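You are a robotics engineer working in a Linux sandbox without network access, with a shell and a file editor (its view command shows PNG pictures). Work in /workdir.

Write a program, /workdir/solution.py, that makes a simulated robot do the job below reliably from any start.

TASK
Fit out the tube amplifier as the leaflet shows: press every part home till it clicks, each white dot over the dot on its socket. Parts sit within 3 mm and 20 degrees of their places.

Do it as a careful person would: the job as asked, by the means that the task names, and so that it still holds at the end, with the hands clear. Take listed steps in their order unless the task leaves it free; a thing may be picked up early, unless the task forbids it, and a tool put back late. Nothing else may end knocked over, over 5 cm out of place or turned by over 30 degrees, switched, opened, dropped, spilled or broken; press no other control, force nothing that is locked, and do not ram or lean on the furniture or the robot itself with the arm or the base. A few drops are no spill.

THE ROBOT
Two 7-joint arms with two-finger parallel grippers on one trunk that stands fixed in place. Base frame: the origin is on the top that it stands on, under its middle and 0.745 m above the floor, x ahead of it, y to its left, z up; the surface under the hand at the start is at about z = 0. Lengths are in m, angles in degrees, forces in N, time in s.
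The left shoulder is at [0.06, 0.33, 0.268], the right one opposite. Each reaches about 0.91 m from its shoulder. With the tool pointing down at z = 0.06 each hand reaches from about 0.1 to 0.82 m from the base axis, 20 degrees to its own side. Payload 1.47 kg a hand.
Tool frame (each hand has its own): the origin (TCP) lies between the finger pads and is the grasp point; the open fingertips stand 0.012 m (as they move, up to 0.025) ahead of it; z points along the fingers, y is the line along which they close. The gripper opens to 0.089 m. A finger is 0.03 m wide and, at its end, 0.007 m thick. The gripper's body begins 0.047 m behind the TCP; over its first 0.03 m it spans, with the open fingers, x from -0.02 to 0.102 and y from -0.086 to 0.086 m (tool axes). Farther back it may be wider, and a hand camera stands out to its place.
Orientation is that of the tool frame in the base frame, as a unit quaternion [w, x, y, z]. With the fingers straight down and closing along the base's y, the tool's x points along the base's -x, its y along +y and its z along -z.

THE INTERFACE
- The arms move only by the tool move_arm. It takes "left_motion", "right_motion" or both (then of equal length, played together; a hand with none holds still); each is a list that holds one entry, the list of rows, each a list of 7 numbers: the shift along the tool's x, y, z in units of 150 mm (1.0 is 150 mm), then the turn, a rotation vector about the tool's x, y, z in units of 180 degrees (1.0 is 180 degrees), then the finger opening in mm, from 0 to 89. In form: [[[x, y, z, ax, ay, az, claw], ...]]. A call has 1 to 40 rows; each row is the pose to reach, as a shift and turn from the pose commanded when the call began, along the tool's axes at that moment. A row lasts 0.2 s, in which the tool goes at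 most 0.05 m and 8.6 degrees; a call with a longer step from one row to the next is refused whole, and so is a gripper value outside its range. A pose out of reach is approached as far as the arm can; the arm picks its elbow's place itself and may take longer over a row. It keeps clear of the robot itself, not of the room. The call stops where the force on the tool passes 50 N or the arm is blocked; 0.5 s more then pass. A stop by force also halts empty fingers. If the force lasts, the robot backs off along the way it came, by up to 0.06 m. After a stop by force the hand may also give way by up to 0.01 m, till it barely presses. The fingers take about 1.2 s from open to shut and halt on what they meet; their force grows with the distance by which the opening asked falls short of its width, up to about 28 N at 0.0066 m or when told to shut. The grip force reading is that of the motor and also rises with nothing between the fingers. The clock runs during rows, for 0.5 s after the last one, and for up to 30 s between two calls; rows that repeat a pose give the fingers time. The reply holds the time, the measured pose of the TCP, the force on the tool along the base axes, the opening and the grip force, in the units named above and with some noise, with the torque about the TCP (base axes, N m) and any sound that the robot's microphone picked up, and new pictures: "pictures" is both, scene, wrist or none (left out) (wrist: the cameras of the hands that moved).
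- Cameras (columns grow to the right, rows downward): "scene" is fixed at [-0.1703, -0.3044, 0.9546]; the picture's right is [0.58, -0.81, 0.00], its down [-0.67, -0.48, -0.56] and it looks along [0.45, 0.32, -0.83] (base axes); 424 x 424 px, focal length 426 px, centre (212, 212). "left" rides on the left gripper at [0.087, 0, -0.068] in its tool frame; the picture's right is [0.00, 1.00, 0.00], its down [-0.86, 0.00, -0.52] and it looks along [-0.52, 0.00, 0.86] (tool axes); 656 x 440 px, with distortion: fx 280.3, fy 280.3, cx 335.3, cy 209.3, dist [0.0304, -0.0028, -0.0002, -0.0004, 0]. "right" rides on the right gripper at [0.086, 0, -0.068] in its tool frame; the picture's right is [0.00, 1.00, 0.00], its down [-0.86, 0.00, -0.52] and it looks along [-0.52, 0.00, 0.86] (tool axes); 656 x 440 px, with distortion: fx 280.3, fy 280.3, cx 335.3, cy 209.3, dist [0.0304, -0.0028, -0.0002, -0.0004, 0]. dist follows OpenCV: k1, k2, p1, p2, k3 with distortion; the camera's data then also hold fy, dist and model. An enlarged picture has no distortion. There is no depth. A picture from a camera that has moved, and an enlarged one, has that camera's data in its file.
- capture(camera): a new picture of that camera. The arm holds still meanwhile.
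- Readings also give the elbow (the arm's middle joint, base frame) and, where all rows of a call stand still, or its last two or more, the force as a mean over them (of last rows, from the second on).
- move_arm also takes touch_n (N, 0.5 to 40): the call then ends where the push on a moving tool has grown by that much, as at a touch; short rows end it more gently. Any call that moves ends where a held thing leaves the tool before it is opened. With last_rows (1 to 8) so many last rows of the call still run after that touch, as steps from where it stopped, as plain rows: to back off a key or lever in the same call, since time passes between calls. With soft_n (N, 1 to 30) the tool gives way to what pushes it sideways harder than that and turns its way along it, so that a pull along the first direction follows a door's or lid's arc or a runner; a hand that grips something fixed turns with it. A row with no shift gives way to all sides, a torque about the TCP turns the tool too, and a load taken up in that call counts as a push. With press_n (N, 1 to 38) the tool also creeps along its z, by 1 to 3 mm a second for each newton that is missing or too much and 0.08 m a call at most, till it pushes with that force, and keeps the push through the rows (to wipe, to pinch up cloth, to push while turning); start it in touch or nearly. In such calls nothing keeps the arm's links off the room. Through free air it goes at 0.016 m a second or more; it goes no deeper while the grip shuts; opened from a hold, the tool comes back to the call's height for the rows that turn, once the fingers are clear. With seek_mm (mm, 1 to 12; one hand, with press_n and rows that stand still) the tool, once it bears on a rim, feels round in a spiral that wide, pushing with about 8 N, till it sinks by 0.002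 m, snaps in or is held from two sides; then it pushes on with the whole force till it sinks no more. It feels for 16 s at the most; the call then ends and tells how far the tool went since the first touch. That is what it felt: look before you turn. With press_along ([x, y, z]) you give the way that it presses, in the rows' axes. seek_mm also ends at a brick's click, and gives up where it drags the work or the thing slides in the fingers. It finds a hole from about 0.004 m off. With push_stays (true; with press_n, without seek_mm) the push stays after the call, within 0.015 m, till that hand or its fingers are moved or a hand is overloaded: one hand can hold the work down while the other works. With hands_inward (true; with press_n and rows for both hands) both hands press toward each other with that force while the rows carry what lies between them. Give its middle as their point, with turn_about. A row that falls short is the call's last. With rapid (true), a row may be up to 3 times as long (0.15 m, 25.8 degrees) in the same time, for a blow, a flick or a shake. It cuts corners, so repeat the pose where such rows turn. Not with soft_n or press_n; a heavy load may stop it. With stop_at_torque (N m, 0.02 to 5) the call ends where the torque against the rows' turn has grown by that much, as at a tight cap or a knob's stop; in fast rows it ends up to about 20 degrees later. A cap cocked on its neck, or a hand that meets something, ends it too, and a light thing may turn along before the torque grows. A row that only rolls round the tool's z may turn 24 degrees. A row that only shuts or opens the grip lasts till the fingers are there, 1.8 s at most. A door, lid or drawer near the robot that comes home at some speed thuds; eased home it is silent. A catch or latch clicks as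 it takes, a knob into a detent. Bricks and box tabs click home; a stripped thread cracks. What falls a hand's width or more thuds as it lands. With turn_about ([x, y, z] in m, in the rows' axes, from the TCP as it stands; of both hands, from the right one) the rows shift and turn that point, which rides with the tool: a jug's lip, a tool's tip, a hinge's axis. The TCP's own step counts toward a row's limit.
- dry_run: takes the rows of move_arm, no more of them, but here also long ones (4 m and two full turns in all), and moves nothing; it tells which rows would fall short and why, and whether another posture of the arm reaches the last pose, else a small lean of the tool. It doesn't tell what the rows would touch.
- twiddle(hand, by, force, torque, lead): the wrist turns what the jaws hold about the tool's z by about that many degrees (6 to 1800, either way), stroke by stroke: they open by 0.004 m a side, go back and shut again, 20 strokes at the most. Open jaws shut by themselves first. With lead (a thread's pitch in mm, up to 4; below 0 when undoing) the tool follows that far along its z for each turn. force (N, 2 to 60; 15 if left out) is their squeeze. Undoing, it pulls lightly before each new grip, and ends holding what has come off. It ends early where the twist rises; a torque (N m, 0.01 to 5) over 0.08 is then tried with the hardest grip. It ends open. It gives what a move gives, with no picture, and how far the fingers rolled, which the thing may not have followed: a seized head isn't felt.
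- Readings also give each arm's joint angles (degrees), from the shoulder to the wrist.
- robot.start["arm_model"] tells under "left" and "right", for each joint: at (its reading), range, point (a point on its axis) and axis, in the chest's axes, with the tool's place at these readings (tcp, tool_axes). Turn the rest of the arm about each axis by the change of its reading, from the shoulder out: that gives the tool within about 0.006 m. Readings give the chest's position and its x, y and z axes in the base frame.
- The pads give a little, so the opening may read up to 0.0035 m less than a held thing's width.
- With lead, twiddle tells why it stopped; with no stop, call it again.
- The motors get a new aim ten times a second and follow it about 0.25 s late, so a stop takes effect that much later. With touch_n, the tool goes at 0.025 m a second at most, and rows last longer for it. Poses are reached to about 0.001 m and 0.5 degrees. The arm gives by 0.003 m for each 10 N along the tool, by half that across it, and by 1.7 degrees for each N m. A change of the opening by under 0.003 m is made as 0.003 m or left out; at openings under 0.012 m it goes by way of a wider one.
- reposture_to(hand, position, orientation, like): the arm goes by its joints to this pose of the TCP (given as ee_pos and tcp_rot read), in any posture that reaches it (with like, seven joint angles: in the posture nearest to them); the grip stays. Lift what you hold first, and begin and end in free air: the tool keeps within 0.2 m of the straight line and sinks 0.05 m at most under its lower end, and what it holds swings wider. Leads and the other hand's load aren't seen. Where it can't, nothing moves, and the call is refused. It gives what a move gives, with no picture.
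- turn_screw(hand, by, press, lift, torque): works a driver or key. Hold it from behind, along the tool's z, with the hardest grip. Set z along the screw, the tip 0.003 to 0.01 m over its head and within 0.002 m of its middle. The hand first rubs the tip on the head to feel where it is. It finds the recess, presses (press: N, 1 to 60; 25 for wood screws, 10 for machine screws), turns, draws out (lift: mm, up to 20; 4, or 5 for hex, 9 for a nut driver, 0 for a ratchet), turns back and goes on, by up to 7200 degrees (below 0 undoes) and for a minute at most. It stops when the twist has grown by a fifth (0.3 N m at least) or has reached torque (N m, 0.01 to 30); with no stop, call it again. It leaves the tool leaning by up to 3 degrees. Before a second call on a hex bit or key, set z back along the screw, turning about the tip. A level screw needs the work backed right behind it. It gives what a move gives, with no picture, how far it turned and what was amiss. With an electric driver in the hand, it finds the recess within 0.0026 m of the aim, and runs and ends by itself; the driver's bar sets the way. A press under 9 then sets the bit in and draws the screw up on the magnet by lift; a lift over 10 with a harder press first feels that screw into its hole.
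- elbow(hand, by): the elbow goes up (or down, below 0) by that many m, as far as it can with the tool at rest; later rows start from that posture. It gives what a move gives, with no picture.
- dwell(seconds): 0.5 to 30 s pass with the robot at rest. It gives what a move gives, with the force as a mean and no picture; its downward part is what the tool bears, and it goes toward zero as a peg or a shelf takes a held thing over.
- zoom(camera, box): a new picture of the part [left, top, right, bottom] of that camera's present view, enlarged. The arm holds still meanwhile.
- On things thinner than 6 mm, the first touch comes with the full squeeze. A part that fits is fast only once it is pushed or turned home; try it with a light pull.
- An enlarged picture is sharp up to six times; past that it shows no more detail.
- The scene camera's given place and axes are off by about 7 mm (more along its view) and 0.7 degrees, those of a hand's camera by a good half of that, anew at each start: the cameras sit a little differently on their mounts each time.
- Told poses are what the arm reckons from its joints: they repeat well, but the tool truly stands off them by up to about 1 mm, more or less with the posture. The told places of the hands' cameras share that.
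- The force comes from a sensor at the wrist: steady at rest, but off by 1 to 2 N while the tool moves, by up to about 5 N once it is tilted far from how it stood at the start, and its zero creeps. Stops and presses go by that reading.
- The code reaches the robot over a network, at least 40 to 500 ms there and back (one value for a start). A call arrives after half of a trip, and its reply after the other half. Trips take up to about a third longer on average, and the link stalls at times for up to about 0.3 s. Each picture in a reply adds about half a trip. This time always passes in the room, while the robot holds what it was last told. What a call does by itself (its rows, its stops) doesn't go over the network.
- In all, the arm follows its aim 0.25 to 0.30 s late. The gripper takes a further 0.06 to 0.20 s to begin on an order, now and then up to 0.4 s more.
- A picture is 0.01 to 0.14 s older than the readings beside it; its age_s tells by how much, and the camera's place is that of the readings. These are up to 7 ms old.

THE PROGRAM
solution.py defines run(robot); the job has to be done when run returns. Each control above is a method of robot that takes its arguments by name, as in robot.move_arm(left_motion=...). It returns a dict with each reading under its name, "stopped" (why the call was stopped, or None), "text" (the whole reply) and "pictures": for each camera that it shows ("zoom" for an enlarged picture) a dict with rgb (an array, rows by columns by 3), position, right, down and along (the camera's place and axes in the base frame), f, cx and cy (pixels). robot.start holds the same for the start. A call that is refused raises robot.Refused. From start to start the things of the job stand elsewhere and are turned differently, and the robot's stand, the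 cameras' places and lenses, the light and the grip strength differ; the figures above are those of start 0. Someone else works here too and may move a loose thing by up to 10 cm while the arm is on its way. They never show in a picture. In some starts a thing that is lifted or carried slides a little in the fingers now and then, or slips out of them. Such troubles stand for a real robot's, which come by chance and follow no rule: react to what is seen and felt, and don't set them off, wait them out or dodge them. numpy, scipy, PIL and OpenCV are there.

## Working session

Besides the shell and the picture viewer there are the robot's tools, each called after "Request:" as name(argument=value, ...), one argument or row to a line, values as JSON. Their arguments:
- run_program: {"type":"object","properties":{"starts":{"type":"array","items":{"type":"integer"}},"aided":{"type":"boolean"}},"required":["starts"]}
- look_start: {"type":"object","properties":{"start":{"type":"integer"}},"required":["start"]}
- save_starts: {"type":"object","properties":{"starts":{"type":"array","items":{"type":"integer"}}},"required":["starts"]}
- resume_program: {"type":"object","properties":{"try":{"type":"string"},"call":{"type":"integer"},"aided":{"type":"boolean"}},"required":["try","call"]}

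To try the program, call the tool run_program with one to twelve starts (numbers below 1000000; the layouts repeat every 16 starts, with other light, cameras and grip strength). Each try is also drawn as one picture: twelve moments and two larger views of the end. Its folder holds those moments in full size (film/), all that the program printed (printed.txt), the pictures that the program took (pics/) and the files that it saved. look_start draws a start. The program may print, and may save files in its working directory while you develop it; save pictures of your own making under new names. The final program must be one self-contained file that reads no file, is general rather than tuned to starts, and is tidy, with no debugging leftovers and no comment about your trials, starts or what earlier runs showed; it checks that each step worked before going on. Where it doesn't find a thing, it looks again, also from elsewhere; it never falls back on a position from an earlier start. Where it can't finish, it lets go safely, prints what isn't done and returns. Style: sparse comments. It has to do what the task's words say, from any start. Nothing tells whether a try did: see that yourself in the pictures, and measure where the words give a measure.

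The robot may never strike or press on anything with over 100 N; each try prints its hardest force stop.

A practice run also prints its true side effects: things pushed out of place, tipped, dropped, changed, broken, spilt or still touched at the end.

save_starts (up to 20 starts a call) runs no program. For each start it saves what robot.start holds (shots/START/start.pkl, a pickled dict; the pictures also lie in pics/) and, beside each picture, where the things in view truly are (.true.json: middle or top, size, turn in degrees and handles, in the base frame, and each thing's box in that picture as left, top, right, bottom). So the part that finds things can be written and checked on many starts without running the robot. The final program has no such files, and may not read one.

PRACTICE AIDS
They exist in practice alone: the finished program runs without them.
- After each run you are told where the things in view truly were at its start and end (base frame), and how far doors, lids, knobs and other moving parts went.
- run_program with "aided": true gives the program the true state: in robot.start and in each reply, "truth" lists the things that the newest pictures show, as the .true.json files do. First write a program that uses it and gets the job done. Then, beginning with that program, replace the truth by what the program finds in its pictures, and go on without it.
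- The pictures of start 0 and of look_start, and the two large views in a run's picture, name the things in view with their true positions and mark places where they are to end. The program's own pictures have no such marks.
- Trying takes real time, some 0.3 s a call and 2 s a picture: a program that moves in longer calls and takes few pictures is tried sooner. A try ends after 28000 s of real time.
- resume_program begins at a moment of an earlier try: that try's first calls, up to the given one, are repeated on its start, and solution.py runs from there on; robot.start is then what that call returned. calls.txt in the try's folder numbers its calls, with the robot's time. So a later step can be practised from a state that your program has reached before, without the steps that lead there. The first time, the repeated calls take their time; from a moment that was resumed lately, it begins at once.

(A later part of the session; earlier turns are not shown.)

Request:
run_program(
  starts=[160,161,162,163,164,166,168,170,172,173,175,179],
  aided=true,
)

```text
start 160: the program ran to its end; ended at 2085 s after 1326 calls; force stops 0; side effects: none; picture: runs/038_start160/film.png
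truly, at the start (base frame, m): tube amplifier chassis middle [0.297, 0.159, 0.059], turned 177.0 degrees; black power tube middle [0.42, 0.554, 0.06], turned -82.0 degrees; black power tube middle [0.37, 0.578, 0.024], turned 15.0 degrees; black power tube middle [0.42, 0.422, 0.06], turned -60.0 degrees; black power tube middle [0.263, 0.341, 0.026], turned -132.0 degrees; brown rectifier tube middle [0.266, 0.47, 0.029], turned 137.0 degrees; blue capacitor middle [0.276, 0.557, 0.026], turned 54.0 degrees; blue capacitor middle [0.36, 0.291, 0.016], turned -73.0 degrees; small radio tube middle [0.347, -0.285, 0.02], turned -171.0 degrees; tube shield middle [0.331, -0.05, 0.024], turned -7.0 degrees; small radio tube middle [0.367, -0.119, 0.021], turned 121.0 degrees; tube shield middle [0.464, -0.132, 0.024], turned 8.0 degrees; small radio tube middle [0.285, -0.13, 0.021], turned 150.0 degrees; tube shield middle [0.572, -0.269, 0.014], turned 2.0 degrees; amplifier knob middle [0.22, -0.156, 0.019], turned -129.0 degrees; amplifier knob middle [0.271, -0.028, 0.019], turned -24.0 degrees
truly, at the end (base frame, m): tube amplifier chassis middle [0.297, 0.159, 0.059], turned 177.0 degrees; black power tube middle [0.404, 0.145, 0.094], turned -178.0 degrees; black power tube middle [0.241, 0.155, 0.094], turned 175.0 degrees; black power tube middle [0.353, 0.148, 0.094], turned 178.0 degrees; black power tube middle [0.189, 0.158, 0.094], turned 178.0 degrees; brown rectifier tube middle [0.297, 0.151, 0.099], turned 175.0 degrees; blue capacitor middle [0.41, 0.197, 0.082], turned 175.0 degrees; blue capacitor middle [0.19, 0.21, 0.082], turned 179.0 degrees; tube shield middle [0.3, 0.199, 0.077], turned -166.0 degrees; tube shield middle [0.354,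 0.196, 0.077], turned -173.0 degrees; tube shield middle [0.245, 0.203, 0.077], turned 142.0 degrees; amplifier knob middle [0.302, 0.241, 0.057], turned 147.0 degrees; amplifier knob middle [0.357, 0.238, 0.057], turned 43.0 degrees; amplifier knob middle [0.247, 0.245, 0.057], turned 130.0 degrees; pilot lamp jewel middle [0.192, 0.251, 0.057], turned 176.0 degrees; first tube amplifier parts board middle [0.335, 0.455, 0.011], turned -90.0 degrees
cpu 95 t 2085 MB 269 clicked xxxxxxxxxxxxxxxxx

start 161: the program ran to its end; ended at 1712 s after 1277 calls; force stops 0; side effects: none; picture: runs/038_start161/film.png
truly, at the start (base frame, m): tube amplifier chassis middle [0.282, 0.137, 0.059], turned -91.0 degrees; black power tube middle [0.577, 0.525, 0.016], turned -179.0 degrees; black power tube middle [0.42, 0.488, 0.06], turned -115.0 degrees; black power tube middle [0.417, 0.38, 0.037], turned 90.0 degrees; black power tube middle [0.501, 0.392, 0.017], turned -23.0 degrees; brown rectifier tube middle [0.295, 0.356, 0.029], turned 11.0 degrees; blue capacitor middle [0.335, 0.535, 0.048], turned -68.0 degrees; blue capacitor middle [0.289, 0.521, 0.026], turned 20.0 degrees; small radio tube middle [0.306, -0.19, 0.021], turned -176.0 degrees; tube shield middle [0.569, -0.201, 0.014], turned 179.0 degrees; small radio tube middle [0.459, -0.003, 0.011], turned -1.0 degrees; tube shield middle [0.347, -0.109, 0.024], turned -55.0 degrees; small radio tube middle [0.39, -0.118, 0.021], turned 180.0 degrees; tube shield middle [0.344, -0.26, 0.024], turned -56.0 degrees; amplifier knob middle [0.227, -0.135, 0.019], turned -179.0 degrees; amplifier knob middle [0.276, -0.126, 0.019], turned 169.0 degrees
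truly, at the end (base frame, m): tube amplifier chassis middle [0.282, 0.137, 0.059], turned -91.0 degrees; black power tube middle [0.288, 0.029, 0.094], turned -87.0 degrees; black power tube middle [0.291, 0.245, 0.094], turned -86.0 degrees; black power tube middle [0.29, 0.193, 0.094], turned -94.0 degrees; black power tube middle [0.289, 0.081, 0.094], turned -90.0 degrees; brown rectifier tube middle [0.29, 0.137, 0.099], turned -88.0 degrees; blue capacitor middle [0.239, 0.247, 0.082], turned -90.0 degrees; blue capacitor middle [0.236, 0.027, 0.082], turned -92.0 degrees; tube shield middle [0.242, 0.137, 0.077], turned 78.0 degrees; tube shield middle [0.241, 0.082, 0.077], turned 116.0 degrees; tube shield middle [0.242, 0.192, 0.077], turned -146.0 degrees; amplifier knob middle [0.199, 0.083, 0.057], turned 177.0 degrees; amplifier knob middle [0.2, 0.138, 0.057], turned 95.0 degrees; amplifier knob middle [0.2, 0.193, 0.057], turned -130.0 degrees; pilot lamp jewel middle [0.195, 0.028, 0.057], turned 19.0 degrees; first tube amplifier parts board middle [0.335, 0.455, 0.011], turned -90.0 degrees
cpu 72 t 1712 MB 272 clicked xxxxxxxxxxxxxxxxx

start 162: the program ran to its end; ended at 2265 s after 1255 calls; force stops 0; side effects: none; picture: runs/038_start162/film.png
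truly, at the start (base frame, m): tube amplifier chassis middle [0.315, -0.05, 0.059], turned -90.0 degrees; black power tube middle [0.416, 0.376, 0.06], turned -80.0 degrees; black power tube middle [0.414, 0.257, 0.036], turned 95.0 degrees; black power tube middle [0.322, 0.148, 0.026], turned 90.0 degrees; black power tube middle [0.28, 0.224, 0.026], turned -167.0 degrees; brown rectifier tube middle [0.524, 0.284, 0.019], turned -18.0 degrees; blue capacitor middle [0.549, 0.186, 0.017], turned 141.0 degrees; blue capacitor middle [0.267, 0.344, 0.027], turned 118.0 degrees; small radio tube middle [0.456, -0.297, 0.02], turned -151.0 degrees; tube shield middle [0.289, -0.229, 0.024], turned 108.0 degrees; small radio tube middle [0.422, -0.23, 0.02], turned -127.0 degrees; tube shield middle [0.293, -0.304, 0.024], turned 98.0 degrees; small radio tube middle [0.466, -0.247, 0.02], turned 33.0 degrees; tube shield middle [0.336, -0.356, 0.024], turned 104.0 degrees; amplifier knob middle [0.198, -0.245, 0.019], turned -147.0 degrees; amplifier knob middle [0.229, -0.317, 0.019], turned -21.0 degrees
truly, at the end (base frame, m): tube amplifier chassis middle [0.315, -0.05, 0.059], turned -90.0 degrees; black power tube middle [0.323, -0.158, 0.094], turned -90.0 degrees; black power tube middle [0.323, 0.058, 0.094], turned -91.0 degrees; black power tube middle [0.323, 0.006, 0.094], turned -85.0 degrees; black power tube middle [0.323, -0.106, 0.094], turned -87.0 degrees; brown rectifier tube middle [0.323, -0.05, 0.099], turned -92.0 degrees; blue capacitor middle [0.271, 0.06, 0.082], turned -94.0 degrees; blue capacitor middle [0.271, -0.16, 0.082], turned -87.0 degrees; tube shield middle [0.275, -0.105, 0.077], turned 54.0 degrees; tube shield middle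 [0.275, 0.005, 0.077], turned 24.0 degrees; tube shield middle [0.275, -0.05, 0.077], turned -135.0 degrees; amplifier knob middle [0.233, -0.05, 0.057], turned 118.0 degrees; amplifier knob middle [0.233, 0.005, 0.057], turned -147.0 degrees; amplifier knob middle [0.233, -0.105, 0.057], turned 90.0 degrees; pilot lamp jewel middle [0.23, -0.16, 0.057], turned -74.0 degrees; second tube amplifier parts board middle [0.335, -0.355, 0.011], turned -90.0 degrees
cpu 96 t 2265 MB 261 clicked xxxxxxxxxxxxxxxxx

start 163: the program ran to its end; ended at 2065 s after 1299 calls; force stops 0; side effects: none; picture: runs/038_start163/film.png
truly, at the start (base frame, m): tube amplifier chassis middle [0.309, 0.107, 0.059], turned 8.0 degrees; black power tube middle [0.457, 0.534, 0.025], turned 142.0 degrees; black power tube middle [0.469, 0.44, 0.025], turned 144.0 degrees; black power tube middle [0.42, 0.372, 0.06], turned -60.0 degrees; black power tube middle [0.416, 0.304, 0.037], turned -86.0 degrees; brown rectifier tube middle [0.287, 0.419, 0.029], turned -29.0 degrees; blue capacitor middle [0.377, 0.433, 0.027], turned 174.0 degrees; blue capacitor middle [0.293, 0.289, 0.027], turned 56.0 degrees; small radio tube middle [0.319, -0.316, 0.021], turned 69.0 degrees; tube shield middle [0.396, -0.062, 0.019], turned -149.0 degrees; small radio tube middle [0.484, -0.145, 0.017], turned 39.0 degrees; tube shield middle [0.299, -0.213, 0.024], turned -67.0 degrees; small radio tube middle [0.317, -0.272, 0.021], turned 128.0 degrees; tube shield middle [0.364, -0.25, 0.024], turned 172.0 degrees; amplifier knob middle [0.176, -0.189, 0.009], turned -145.0 degrees; amplifier knob middle [0.216, -0.072, 0.012], turned 0.0 degrees
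truly, at the end (base frame, m): tube amplifier chassis middle [0.309, 0.107, 0.059], turned 8.0 degrees; black power tube middle [0.201, 0.1, 0.094], turned 5.0 degrees; black power tube middle [0.253, 0.107, 0.094], turned 6.0 degrees; black power tube middle [0.415, 0.131, 0.094], turned 6.0 degrees; black power tube middle [0.364, 0.123, 0.094], turned 7.0 degrees; brown rectifier tube middle [0.308, 0.115, 0.099], turned 11.0 degrees; blue capacitor middle [0.207, 0.048, 0.083], turned 8.0 degrees; blue capacitor middle [0.425, 0.08, 0.082], turned 6.0 degrees; tube shield middle [0.37, 0.076, 0.077], turned 97.0 degrees; tube shield middle [0.315, 0.068, 0.077], turned -165.0 degrees; tube shield middle [0.261, 0.06, 0.077], turned 83.0 degrees; amplifier knob middle [0.376, 0.034, 0.057], turned -35.0 degrees; amplifier knob middle [0.267, 0.018, 0.057], turned -100.0 degrees; amplifier knob middle [0.321, 0.026, 0.057], turned 32.0 degrees; pilot lamp jewel middle [0.431, 0.039, 0.057], turned -84.0 degrees; first tube amplifier parts board middle [0.335, 0.405, 0.011], turned -90.0 degrees
cpu 96 t 2065 MB 254 clicked xxxxxxxxxxxxxxxxx

start 164: the program ran to its end; ended at 1975 s after 1242 calls; force stops 0; side effects: none; picture: runs/038_start164/film.png
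truly, at the start (base frame, m): tube amplifier chassis middle [0.21, 0.125, 0.059], turned -174.0 degrees; black power tube middle [0.411, 0.505, 0.026], turned -177.0 degrees; black power tube middle [0.365, 0.433, 0.06], turned -117.0 degrees; black power tube middle [0.502, 0.421, 0.016], turned -168.0 degrees; black power tube middle [0.36, 0.301, 0.06], turned -98.0 degrees; brown rectifier tube middle [0.231, 0.431, 0.029], turned -159.0 degrees; blue capacitor middle [0.306, 0.632, 0.017], turned -101.0 degrees; blue capacitor middle [0.224, 0.332, 0.027], turned 164.0 degrees; small radio tube middle [0.419, -0.138, 0.02], turned -180.0 degrees; tube shield middle [0.244, -0.179, 0.024], turned -162.0 degrees; small radio tube middle [0.292, 0.011, 0.01], turned 95.0 degrees; tube shield middle [0.321, -0.302, 0.024], turned -38.0 degrees; small radio tube middle [0.31, -0.204, 0.02], turned 168.0 degrees; tube shield middle [0.249, -0.333, 0.024], turned 22.0 degrees; amplifier knob middle [0.128, -0.11, 0.012], turned 109.0 degrees; amplifier knob middle [0.175, -0.205, 0.019], turned 177.0 degrees
truly, at the end (base frame, m): tube amplifier chassis middle [0.21, 0.125, 0.059], turned -174.0 degrees; black power tube middle [0.267, 0.123, 0.094], turned -175.0 degrees; black power tube middle [0.103, 0.105, 0.094], turned -169.0 degrees; black power tube middle [0.155, 0.111, 0.094], turned -176.0 degrees; black power tube middle [0.318, 0.129, 0.094], turned -174.0 degrees; brown rectifier tube middle [0.211, 0.117, 0.099], turned -173.0 degrees; blue capacitor middle [0.314, 0.18, 0.082], turned -173.0 degrees; blue capacitor middle [0.096, 0.157, 0.082], turned -170.0 degrees; tube shield middle [0.26, 0.171, 0.077], turned -139.0 degrees; tube shield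 middle [0.151, 0.159, 0.077], turned -6.0 degrees; tube shield middle [0.206, 0.165, 0.077], turned -168.0 degrees; amplifier knob middle [0.201, 0.207, 0.057], turned 6.0 degrees; amplifier knob middle [0.256, 0.213, 0.057], turned 127.0 degrees; amplifier knob middle [0.146, 0.201, 0.057], turned 72.0 degrees; pilot lamp jewel middle [0.091, 0.198, 0.057], turned -62.0 degrees; first tube amplifier parts board middle [0.283, 0.402, 0.011], turned -93.0 degrees
cpu 104 t 1975 MB 268 clicked xxxxxxxxxxxxxxxxx

start 166: the program ran to its end; ended at 1868 s after 1243 calls; force stops 0; side effects: none; picture: runs/038_start166/film.png
truly, at the start (base frame, m): tube amplifier chassis middle [0.283, 0.053, 0.059], turned -92.0 degrees; black power tube middle [0.367, 0.46, 0.06], turned -85.0 degrees; black power tube middle [0.556, 0.287, 0.016], turned -15.0 degrees; black power tube middle [0.318, 0.294, 0.058], turned -47.0 degrees; black power tube middle [0.459, 0.17, 0.016], turned -88.0 degrees; brown rectifier tube middle [0.493, 0.427, 0.019], turned 155.0 degrees; blue capacitor middle [0.281, 0.445, 0.048], turned -71.0 degrees; blue capacitor middle [0.509, 0.316, 0.016], turned -42.0 degrees; small radio tube middle [0.36, -0.112, 0.017], turned 54.0 degrees; tube shield middle [0.46, -0.221, 0.024], turned -5.0 degrees; small radio tube middle [0.49, -0.31, 0.015], turned -45.0 degrees; tube shield middle [0.379, -0.278, 0.024], turned 12.0 degrees; small radio tube middle [0.469, -0.154, 0.02], turned 80.0 degrees; tube shield middle [0.31, -0.31, 0.024], turned -4.0 degrees; amplifier knob middle [0.237, -0.141, 0.019], turned 31.0 degrees; amplifier knob middle [0.203, -0.338, 0.019], turned -7.0 degrees
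truly, at the end (base frame, m): tube amplifier chassis middle [0.283, 0.053, 0.059], turned -92.0 degrees; black power tube middle [0.288, -0.055, 0.094], turned -91.0 degrees; black power tube middle [0.292, 0.109, 0.094], turned -92.0 degrees; black power tube middle [0.294, 0.161, 0.094], turned -89.0 degrees; black power tube middle [0.289, -0.003, 0.094], turned -91.0 degrees; brown rectifier tube middle [0.291, 0.053, 0.099], turned -96.0 degrees; blue capacitor middle [0.242, 0.164, 0.082], turned -91.0 degrees; blue capacitor middle [0.236, -0.056, 0.082], turned -90.0 degrees; tube shield middle [0.241, -0.001, 0.077], turned 122.0 degrees; tube shield middle [0.243, 0.054, 0.077], turned 46.0 degrees; tube shield middle [0.244, 0.109, 0.077], turned 91.0 degrees; amplifier knob middle [0.201, 0.055, 0.057], turned -96.0 degrees; amplifier knob middle [0.202, 0.11, 0.057], turned -24.0 degrees; amplifier knob middle [0.199, 0.0, 0.057], turned -40.0 degrees; pilot lamp jewel middle [0.195, -0.055, 0.057], turned 46.0 degrees; first tube amplifier parts board middle [0.277, 0.365, 0.011], turned -93.0 degrees
cpu 104 t 1868 MB 259 clicked xxxxxxxxxxxxxxxxx

start 168: the program ran to its end; ended at 1883 s after 1276 calls; force stops 0; side effects: none; picture: runs/038_start168/film.png
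truly, at the start (base frame, m): tube amplifier chassis middle [0.206, -0.033, 0.059], turned 180.0 degrees; black power tube middle [0.224, 0.184, 0.026], turned 52.0 degrees; black power tube middle [0.369, 0.317, 0.037], turned -96.0 degrees; black power tube middle [0.224, 0.09, 0.016], turned -92.0 degrees; black power tube middle [0.366, 0.157, 0.06], turned -98.0 degrees; brown rectifier tube middle [0.18, 0.268, 0.029], turned -89.0 degrees; blue capacitor middle [0.228, 0.375, 0.027], turned -109.0 degrees; blue capacitor middle [0.387, 0.065, 0.017], turned -99.0 degrees; small radio tube middle [0.34, -0.351, 0.021], turned -1.0 degrees; tube shield middle [0.416, -0.465, 0.024], turned 108.0 degrees; small radio tube middle [0.273, -0.159, 0.011], turned -56.0 degrees; tube shield middle [0.185, -0.173, 0.014], turned -32.0 degrees; small radio tube middle [0.253, -0.341, 0.02], turned -23.0 degrees; tube shield middle [0.249, -0.455, 0.024], turned -114.0 degrees; tube amplifier leaflet middle [0.545, -0.05, 0.133], turned -90.0 degrees; second tube amplifier parts board middle [0.288, -0.354, 0.011], turned -90.0 degrees
truly, at the end (base frame, m): tube amplifier chassis middle [0.206, -0.033, 0.059], turned 180.0 degrees; black power tube middle [0.098, -0.041, 0.094], turned 180.0 degrees; black power tube middle [0.15, -0.041, 0.094], turned 177.0 degrees; black power tube middle [0.262, -0.042, 0.094], turned 177.0 degrees; black power tube middle [0.314, -0.042, 0.094], turned -179.0 degrees; brown rectifier tube middle [0.206, -0.041, 0.099], turned -178.0 degrees; blue capacitor middle [0.096, 0.011, 0.082], turned -179.0 degrees; blue capacitor middle [0.316, 0.01, 0.082], turned 171.0 degrees; small radio tube middle [0.206, 0.007, 0.077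], turned -143.0 degrees; tube shield middle [0.151, 0.007, 0.077], turned 156.0 degrees; small radio tube middle [0.151, 0.007, 0.077], turned -159.0 degrees; tube shield middle [0.206, 0.007, 0.077], turned 143.0 degrees; small radio tube middle [0.261, 0.007, 0.077], turned 145.0 degrees; tube shield middle [0.261, 0.006, 0.077], turned -160.0 degrees; second tube amplifier parts board middle [0.288, -0.354, 0.011], turned -90.0 degrees
cpu 139 t 1883 MB 265 clicked xxxxxxxxxxxxxxxxx

start 170: the program ran to its end; ended at 1906 s after 1377 calls; force stops 0; side effects: none; picture: runs/038_start170/film.png
truly, at the start (base frame, m): tube amplifier chassis middle [0.251, -0.005, 0.059], turned -92.0 degrees; black power tube middle [0.325, 0.218, 0.025], turned -177.0 degrees; black power tube middle [0.537, 0.299, 0.016], turned 15.0 degrees; black power tube middle [0.503, 0.497, 0.016], turned -141.0 degrees; black power tube middle [0.461, 0.231, 0.02], turned 84.0 degrees; brown rectifier tube middle [0.225, 0.347, 0.029], turned 161.0 degrees; blue capacitor middle [0.236, 0.593, 0.017], turned -85.0 degrees; blue capacitor middle [0.328, 0.343, 0.026], turned 5.0 degrees; small radio tube middle [0.335, -0.187, 0.02], turned 116.0 degrees; tube shield middle [0.227, -0.246, 0.024], turned -157.0 degrees; small radio tube middle [0.4, -0.391, 0.02], turned 178.0 degrees; tube shield middle [0.264, -0.416, 0.024], turned 4.0 degrees; small radio tube middle [0.41, -0.318, 0.02], turned -162.0 degrees; tube shield middle [0.31, -0.254, 0.024], turned -135.0 degrees; amplifier knob middle [0.167, -0.247, 0.019], turned -132.0 degrees; amplifier knob middle [0.23, -0.184, 0.019], turned 130.0 degrees
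truly, at the end (base frame, m): tube amplifier chassis middle [0.251, -0.005, 0.059], turned -92.0 degrees; black power tube middle [0.256, -0.113, 0.094], turned -91.0 degrees; black power tube middle [0.263, 0.103, 0.094], turned -91.0 degrees; black power tube middle [0.258, -0.061, 0.094], turned -94.0 degrees; black power tube middle [0.261, 0.051, 0.094], turned -94.0 degrees; brown rectifier tube middle [0.259, -0.005, 0.099], turned -95.0 degrees; blue capacitor middle [0.204, -0.113, 0.082], turned -91.0 degrees; blue capacitor middle [0.211, 0.106, 0.082], turned -94.0 degrees; tube shield middle [0.213, 0.051, 0.077], turned -164.0 degrees; tube shield middle [0.211, -0.004, 0.077], turned 100.0 degrees; tube shield middle [0.21, -0.059, 0.077], turned -177.0 degrees; amplifier knob middle [0.171, 0.053, 0.057], turned -23.0 degrees; amplifier knob middle [0.17, -0.002, 0.057], turned 25.0 degrees; amplifier knob middle [0.168, -0.057, 0.057], turned 106.0 degrees; pilot lamp jewel middle [0.163, -0.112, 0.057], turned -125.0 degrees; first tube amplifier parts board middle [0.285, 0.305, 0.011], turned -90.0 degrees
cpu 101 t 1906 MB 267 clicked xxxxxxxxxxxxxxxxx

start 172: the program ran to its end; ended at 1874 s after 1206 calls; force stops 0; side effects: none; picture: runs/038_start172/film.png
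truly, at the start (base frame, m): tube amplifier chassis middle [0.265, 0.1, 0.059], turned -90.0 degrees; black power tube middle [0.482, 0.474, 0.016], turned 132.0 degrees; black power tube middle [0.515, 0.412, 0.016], turned 177.0 degrees; black power tube middle [0.243, 0.273, 0.026], turned 10.0 degrees; black power tube middle [0.428, 0.237, 0.016], turned -22.0 degrees; brown rectifier tube middle [0.187, 0.39, 0.029], turned -86.0 degrees; blue capacitor middle [0.23, 0.452, 0.026], turned -169.0 degrees; blue capacitor middle [0.352, 0.358, 0.038], turned -98.0 degrees; small radio tube middle [0.397, -0.325, 0.02], turned 142.0 degrees; tube shield middle [0.242, -0.13, 0.024], turned 154.0 degrees; small radio tube middle [0.249, -0.074, 0.02], turned -134.0 degrees; tube shield middle [0.333, -0.071, 0.024], turned 20.0 degrees; small radio tube middle [0.237, -0.202, 0.021], turned -96.0 degrees; tube shield middle [0.314, -0.118, 0.024], turned 73.0 degrees; amplifier knob middle [0.12, -0.137, 0.009], turned -5.0 degrees; amplifier knob middle [0.193, -0.078, 0.019], turned 75.0 degrees
truly, at the end (base frame, m): tube amplifier chassis middle [0.265, 0.1, 0.059], turned -90.0 degrees; black power tube middle [0.273, -0.008, 0.094], turned -89.0 degrees; black power tube middle [0.273, 0.208, 0.094], turned -91.0 degrees; black power tube middle [0.273, 0.156, 0.094], turned -88.0 degrees; black power tube middle [0.273, 0.044, 0.094], turned -91.0 degrees; brown rectifier tube middle [0.273, 0.1, 0.099], turned -91.0 degrees; blue capacitor middle [0.221, 0.209, 0.082], turned -87.0 degrees; blue capacitor middle [0.221, -0.011, 0.082], turned -94.0 degrees; tube shield middle [0.225, 0.155, 0.077], turned -103.0 degrees; tube shield middle [0.225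, 0.1, 0.077], turned 135.0 degrees; tube shield middle [0.225, 0.045, 0.077], turned -48.0 degrees; amplifier knob middle [0.183, 0.045, 0.057], turned 177.0 degrees; amplifier knob middle [0.183, 0.1, 0.057], turned -133.0 degrees; amplifier knob middle [0.183, 0.155, 0.057], turned 124.0 degrees; pilot lamp jewel middle [0.18, -0.01, 0.057], turned -49.0 degrees; first tube amplifier parts board middle [0.285, 0.405, 0.011], turned -90.0 degrees
cpu 101 t 1874 MB 265 clicked xxxxxxxxxxxxxxxxx

start 173: the program ran to its end; ended at 2019 s after 1307 calls; force stops 0; side effects: none; picture: runs/038_start173/film.png
truly, at the start (base frame, m): tube amplifier chassis middle [0.332, 0.12, 0.059], turned 175.0 degrees; black power tube middle [0.42, 0.504, 0.06], turned -82.0 degrees; black power tube middle [0.578, 0.433, 0.016], turned 146.0 degrees; black power tube middle [0.388, 0.257, 0.022], turned 16.0 degrees; black power tube middle [0.42, 0.306, 0.06], turned -96.0 degrees; brown rectifier tube middle [0.338, 0.375, 0.04], turned 115.0 degrees; blue capacitor middle [0.33, 0.535, 0.027], turned -102.0 degrees; blue capacitor middle [0.286, 0.288, 0.026], turned 40.0 degrees; small radio tube middle [0.378, -0.159, 0.02], turned -145.0 degrees; tube shield middle [0.333, -0.329, 0.024], turned 87.0 degrees; small radio tube middle [0.367, -0.067, 0.017], turned 58.0 degrees; tube shield middle [0.452, -0.287, 0.024], turned -177.0 degrees; small radio tube middle [0.38, -0.311, 0.02], turned 175.0 degrees; tube shield middle [0.319, -0.19, 0.024], turned -140.0 degrees; amplifier knob middle [0.211, -0.11, 0.019], turned 37.0 degrees; amplifier knob middle [0.216, -0.169, 0.019], turned -22.0 degrees
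truly, at the end (base frame, m): tube amplifier chassis middle [0.331, 0.12, 0.059], turned 175.0 degrees; black power tube middle [0.223, 0.122, 0.094], turned 174.0 degrees; black power tube middle [0.387, 0.107, 0.094], turned 177.0 degrees; black power tube middle [0.275, 0.117, 0.094], turned 177.0 degrees; black power tube middle [0.438, 0.102, 0.094], turned 180.0 degrees; brown rectifier tube middle [0.331, 0.112, 0.099], turned 174.0 degrees; blue capacitor middle [0.445, 0.154, 0.082], turned 176.0 degrees; blue capacitor middle [0.226, 0.173, 0.082], turned 172.0 degrees; tube shield middle [0.39, 0.155, 0.077], turned 149.0 degrees; tube shield middle [0.28, 0.165, 0.077], turned 116.0 degrees; tube shield middle [0.335, 0.16, 0.077], turned -169.0 degrees; amplifier knob middle [0.339, 0.202, 0.057], turned -173.0 degrees; amplifier knob middle [0.394, 0.197, 0.057], turned -74.0 degrees; amplifier knob middle [0.284, 0.207, 0.057], turned -32.0 degrees; pilot lamp jewel middle [0.23, 0.215, 0.057], turned 47.0 degrees; first tube amplifier parts board middle [0.335, 0.405, 0.011], turned -90.0 degrees
cpu 101 t 2019 MB 264 clicked xxxxxxxxxxxxxxxxx

start 175: the program ran to its end; ended at 1902 s after 1198 calls; force stops 0; side effects: none; picture: runs/038_start175/film.png
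truly, at the start (base frame, m): tube amplifier chassis middle [0.254, -0.048, 0.059], turned -156.0 degrees; black power tube middle [0.564, 0.234, 0.016], turned -10.0 degrees; black power tube middle [0.379, 0.238, 0.025], turned -3.0 degrees; black power tube middle [0.567, 0.36, 0.016], turned -136.0 degrees; black power tube middle [0.281, 0.274, 0.025], turned -22.0 degrees; brown rectifier tube middle [0.389, 0.518, 0.019], turned 89.0 degrees; blue capacitor middle [0.274, 0.366, 0.026], turned 168.0 degrees; blue capacitor middle [0.276, 0.209, 0.026], turned -78.0 degrees; small radio tube middle [0.336, -0.32, 0.021], turned -95.0 degrees; tube shield middle [0.307, -0.262, 0.024], turned -62.0 degrees; small radio tube middle [0.468, -0.408, 0.02], turned -179.0 degrees; tube shield middle [0.541, -0.293, 0.014], turned -171.0 degrees; small radio tube middle [0.378, -0.193, 0.011], turned -82.0 degrees; tube shield middle [0.363, -0.448, 0.024], turned -176.0 degrees; amplifier knob middle [0.255, -0.325, 0.019], turned 66.0 degrees; amplifier knob middle [0.183, -0.284, 0.013], turned 116.0 degrees
truly, at the end (base frame, m): tube amplifier chassis middle [0.254, -0.048, 0.059], turned -155.0 degrees; black power tube middle [0.159, -0.1, 0.094], turned -157.0 degrees; black power tube middle [0.206, -0.079, 0.094], turned -156.0 degrees; black power tube middle [0.356, -0.011, 0.094], turned -152.0 degrees; black power tube middle [0.308, -0.032, 0.094], turned -156.0 degrees; brown rectifier tube middle [0.257, -0.055, 0.099], turned -155.0 degrees; blue capacitor middle [0.136, -0.054, 0.082], turned -153.0 degrees; blue capacitor middle [0.336, 0.037, 0.082], turned -155.0 degrees; tube shield middle [0.287, 0.011, 0.077], turned 170.0 degrees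; tube shield middle [0.237, -0.012, 0.077], turned -115.0 degrees; tube shield middle [0.187, -0.034, 0.077], turned -165.0 degrees; amplifier knob middle [0.27, 0.049, 0.057], turned -86.0 degrees; amplifier knob middle [0.22, 0.027, 0.057], turned 96.0 degrees; amplifier knob middle [0.17, 0.004, 0.057], turned -129.0 degrees; second tube amplifier parts board middle [0.335, -0.355, 0.011], turned -90.0 degrees
cpu 82 t 1902 MB 266 clicked xxxxxxxxxxxxxxxxx

start 179: the program ran to its end; ended at 2299 s after 1327 calls; force stops 0; side effects: none; picture: runs/038_start179/film.png
truly, at the start (base frame, m): tube amplifier chassis middle [0.309, 0.107, 0.059], turned 8.0 degrees; black power tube middle [0.457, 0.534, 0.025], turned 142.0 degrees; black power tube middle [0.469, 0.44, 0.025], turned 144.0 degrees; black power tube middle [0.42, 0.372, 0.06], turned -60.0 degrees; black power tube middle [0.416, 0.304, 0.037], turned -86.0 degrees; brown rectifier tube middle [0.287, 0.419, 0.029], turned -29.0 degrees; blue capacitor middle [0.377, 0.433, 0.027], turned 174.0 degrees; blue capacitor middle [0.293, 0.289, 0.027], turned 56.0 degrees; small radio tube middle [0.319, -0.316, 0.021], turned 69.0 degrees; tube shield middle [0.396, -0.062, 0.019], turned -149.0 degrees; small radio tube middle [0.484, -0.145, 0.017], turned 39.0 degrees; tube shield middle [0.299, -0.213, 0.024], turned -67.0 degrees; small radio tube middle [0.317, -0.272, 0.021], turned 128.0 degrees; tube shield middle [0.364, -0.25, 0.024], turned 172.0 degrees; amplifier knob middle [0.176, -0.189, 0.009], turned -145.0 degrees; amplifier knob middle [0.216, -0.072, 0.012], turned 0.0 degrees
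truly, at the end (base frame, m): tube amplifier chassis middle [0.309, 0.107, 0.059], turned 8.0 degrees; black power tube middle [0.364, 0.123, 0.094], turned 16.0 degrees; black power tube middle [0.201, 0.1, 0.094], turned 6.0 degrees; black power tube middle [0.415, 0.131, 0.094], turned 10.0 degrees; black power tube middle [0.253, 0.107, 0.094], turned 11.0 degrees; brown rectifier tube middle [0.308, 0.115, 0.099], turned 9.0 degrees; blue capacitor middle [0.207, 0.047, 0.082], turned 13.0 degrees; blue capacitor middle [0.425, 0.08, 0.082], turned 7.0 degrees; tube shield middle [0.315, 0.068, 0.077], turned 33.0 degrees; tube shield middle [0.37, 0.076, 0.077], turned 163.0 degrees; tube shield middle [0.261, 0.06, 0.077], turned 85.0 degrees; amplifier knob middle [0.267, 0.018, 0.057], turned 131.0 degrees; amplifier knob middle [0.321, 0.026, 0.057], turned 4.0 degrees; amplifier knob middle [0.376, 0.034, 0.057], turned -108.0 degrees; pilot lamp jewel middle [0.431, 0.039, 0.057], turned -88.0 degrees; first tube amplifier parts board middle [0.335, 0.405, 0.011], turned -90.0 degrees
cpu 81 t 2298 MB 265 clicked xxxxxxxxxxxxxxxxx
```

```bash
cd /workdir; ls runs | tail -15; wc -l src/*
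```

```text
037_start156
037_start157
037_start158
038_start160
038_start161
038_start162
038_start163
038_start164
038_start166
038_start168
038_start170
038_start172
038_start173
038_start175
038_start179
  121 src/a_base.py
  273 src/b_arm.py
  173 src/c_shapes.py
  405 src/d_sight.py
  214 src/e_grips.py
  122 src/f_bench.py
  664 src/g_job.py
 1972 total
```

```bash
cd /workdir; grep "\*\*" runs/038*/log.txt | cut -c1-220; grep -i "staged\|coax" runs/038*/log.txt | cut -c1-200 | head -30
```

```text
runs/038_start160/log.txt:[768 1241s] ** Setback: the shield meets something over its socket
runs/038_start160/log.txt:[810 1304s] ** Setback: a part has come loose at the shield
runs/038_start161/log.txt:[471 610s] ** Setback: the capacitor does not go into its socket
runs/038_start161/log.txt:[929 1263s] ** Setback: the shield sits askew in the fingers
runs/038_start162/log.txt:[180 332s] ** Setback: the power tube sits askew in the fingers
runs/038_start162/log.txt:[768 1411s] ** Setback: a part has come loose at the shield
runs/038_start162/log.txt:[1080 1965s] ** Setback: the left hand stopped short
runs/038_start163/log.txt:[60 106s] ** staging failed Traceback (most recent call last):
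runs/038_start163/log.txt:[581 919s] ** Setback: the small tube sits askew in the fingers
runs/038_start163/log.txt:[1047 1659s] ** Setback: the fingers did not close on the knob as they should
runs/038_start166/log.txt:[610 915s] ** Setback: the small tube sits askew in the fingers
runs/038_start166/log.txt:[1112 1670s] ** Setback: the knob has moved
runs/038_start166/log.txt:[1120 1685s] ** Setback: the knob is not where it was
runs/038_start168/log.txt:[870 1300s] ** Setback: the shield is not where it was
runs/038_start168/log.txt:[1224 1813s] ** Setback: the right hand has no clear way to its goal
runs/038_start170/log.txt:[240 343s] ** Setback: the power tube does not go into its socket
runs/038_start170/log.txt:[306 433s] ** Setback: the power tube sits askew in the fingers
runs/038_start170/log.txt:[511 707s] ** Setback: the capacitor slipped out of the fingers
runs/038_start170/log.txt:[1140 1592s] ** Setback: the left hand has no clear way to its goal
runs/038_start173/log.txt:[76 139s] ** Setback: the rectifier tube has moved
runs/038_start173/log.txt:[84 152s] ** Setback: the rectifier tube is not where it was
runs/038_start173/log.txt:[84 152s] ** Setback: no loose rectifier tube is in sight
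runs/038_start175/log.txt:[196 320s] ** Setback: the power tube sits askew in the fingers
runs/038_start179/log.txt:[55 100s] ** staging failed ^^^^^^^^^^^^^^^^^^^^^^^^^^^^^^^^^^^^^^^^^^^^^^^^^^^^^^^^^^^^
runs/038_start179/log.txt:[995 1732s] ** Setback: the shield did not click
runs/038_start160/log.txt:[64 115s] staged 0.022127161667062037 [ 29.3 184.1  50.9]
runs/038_start168/log.txt:[308 449s] coax right [225.  89.  17.] 
runs/038_start168/log.txt:[315 488s]     coaxed True [225.  97.  17.] lean 0
runs/038_start173/log.txt:[64 118s] staged 0.02782114148942376 [-19.2 170.5  38.8]
```

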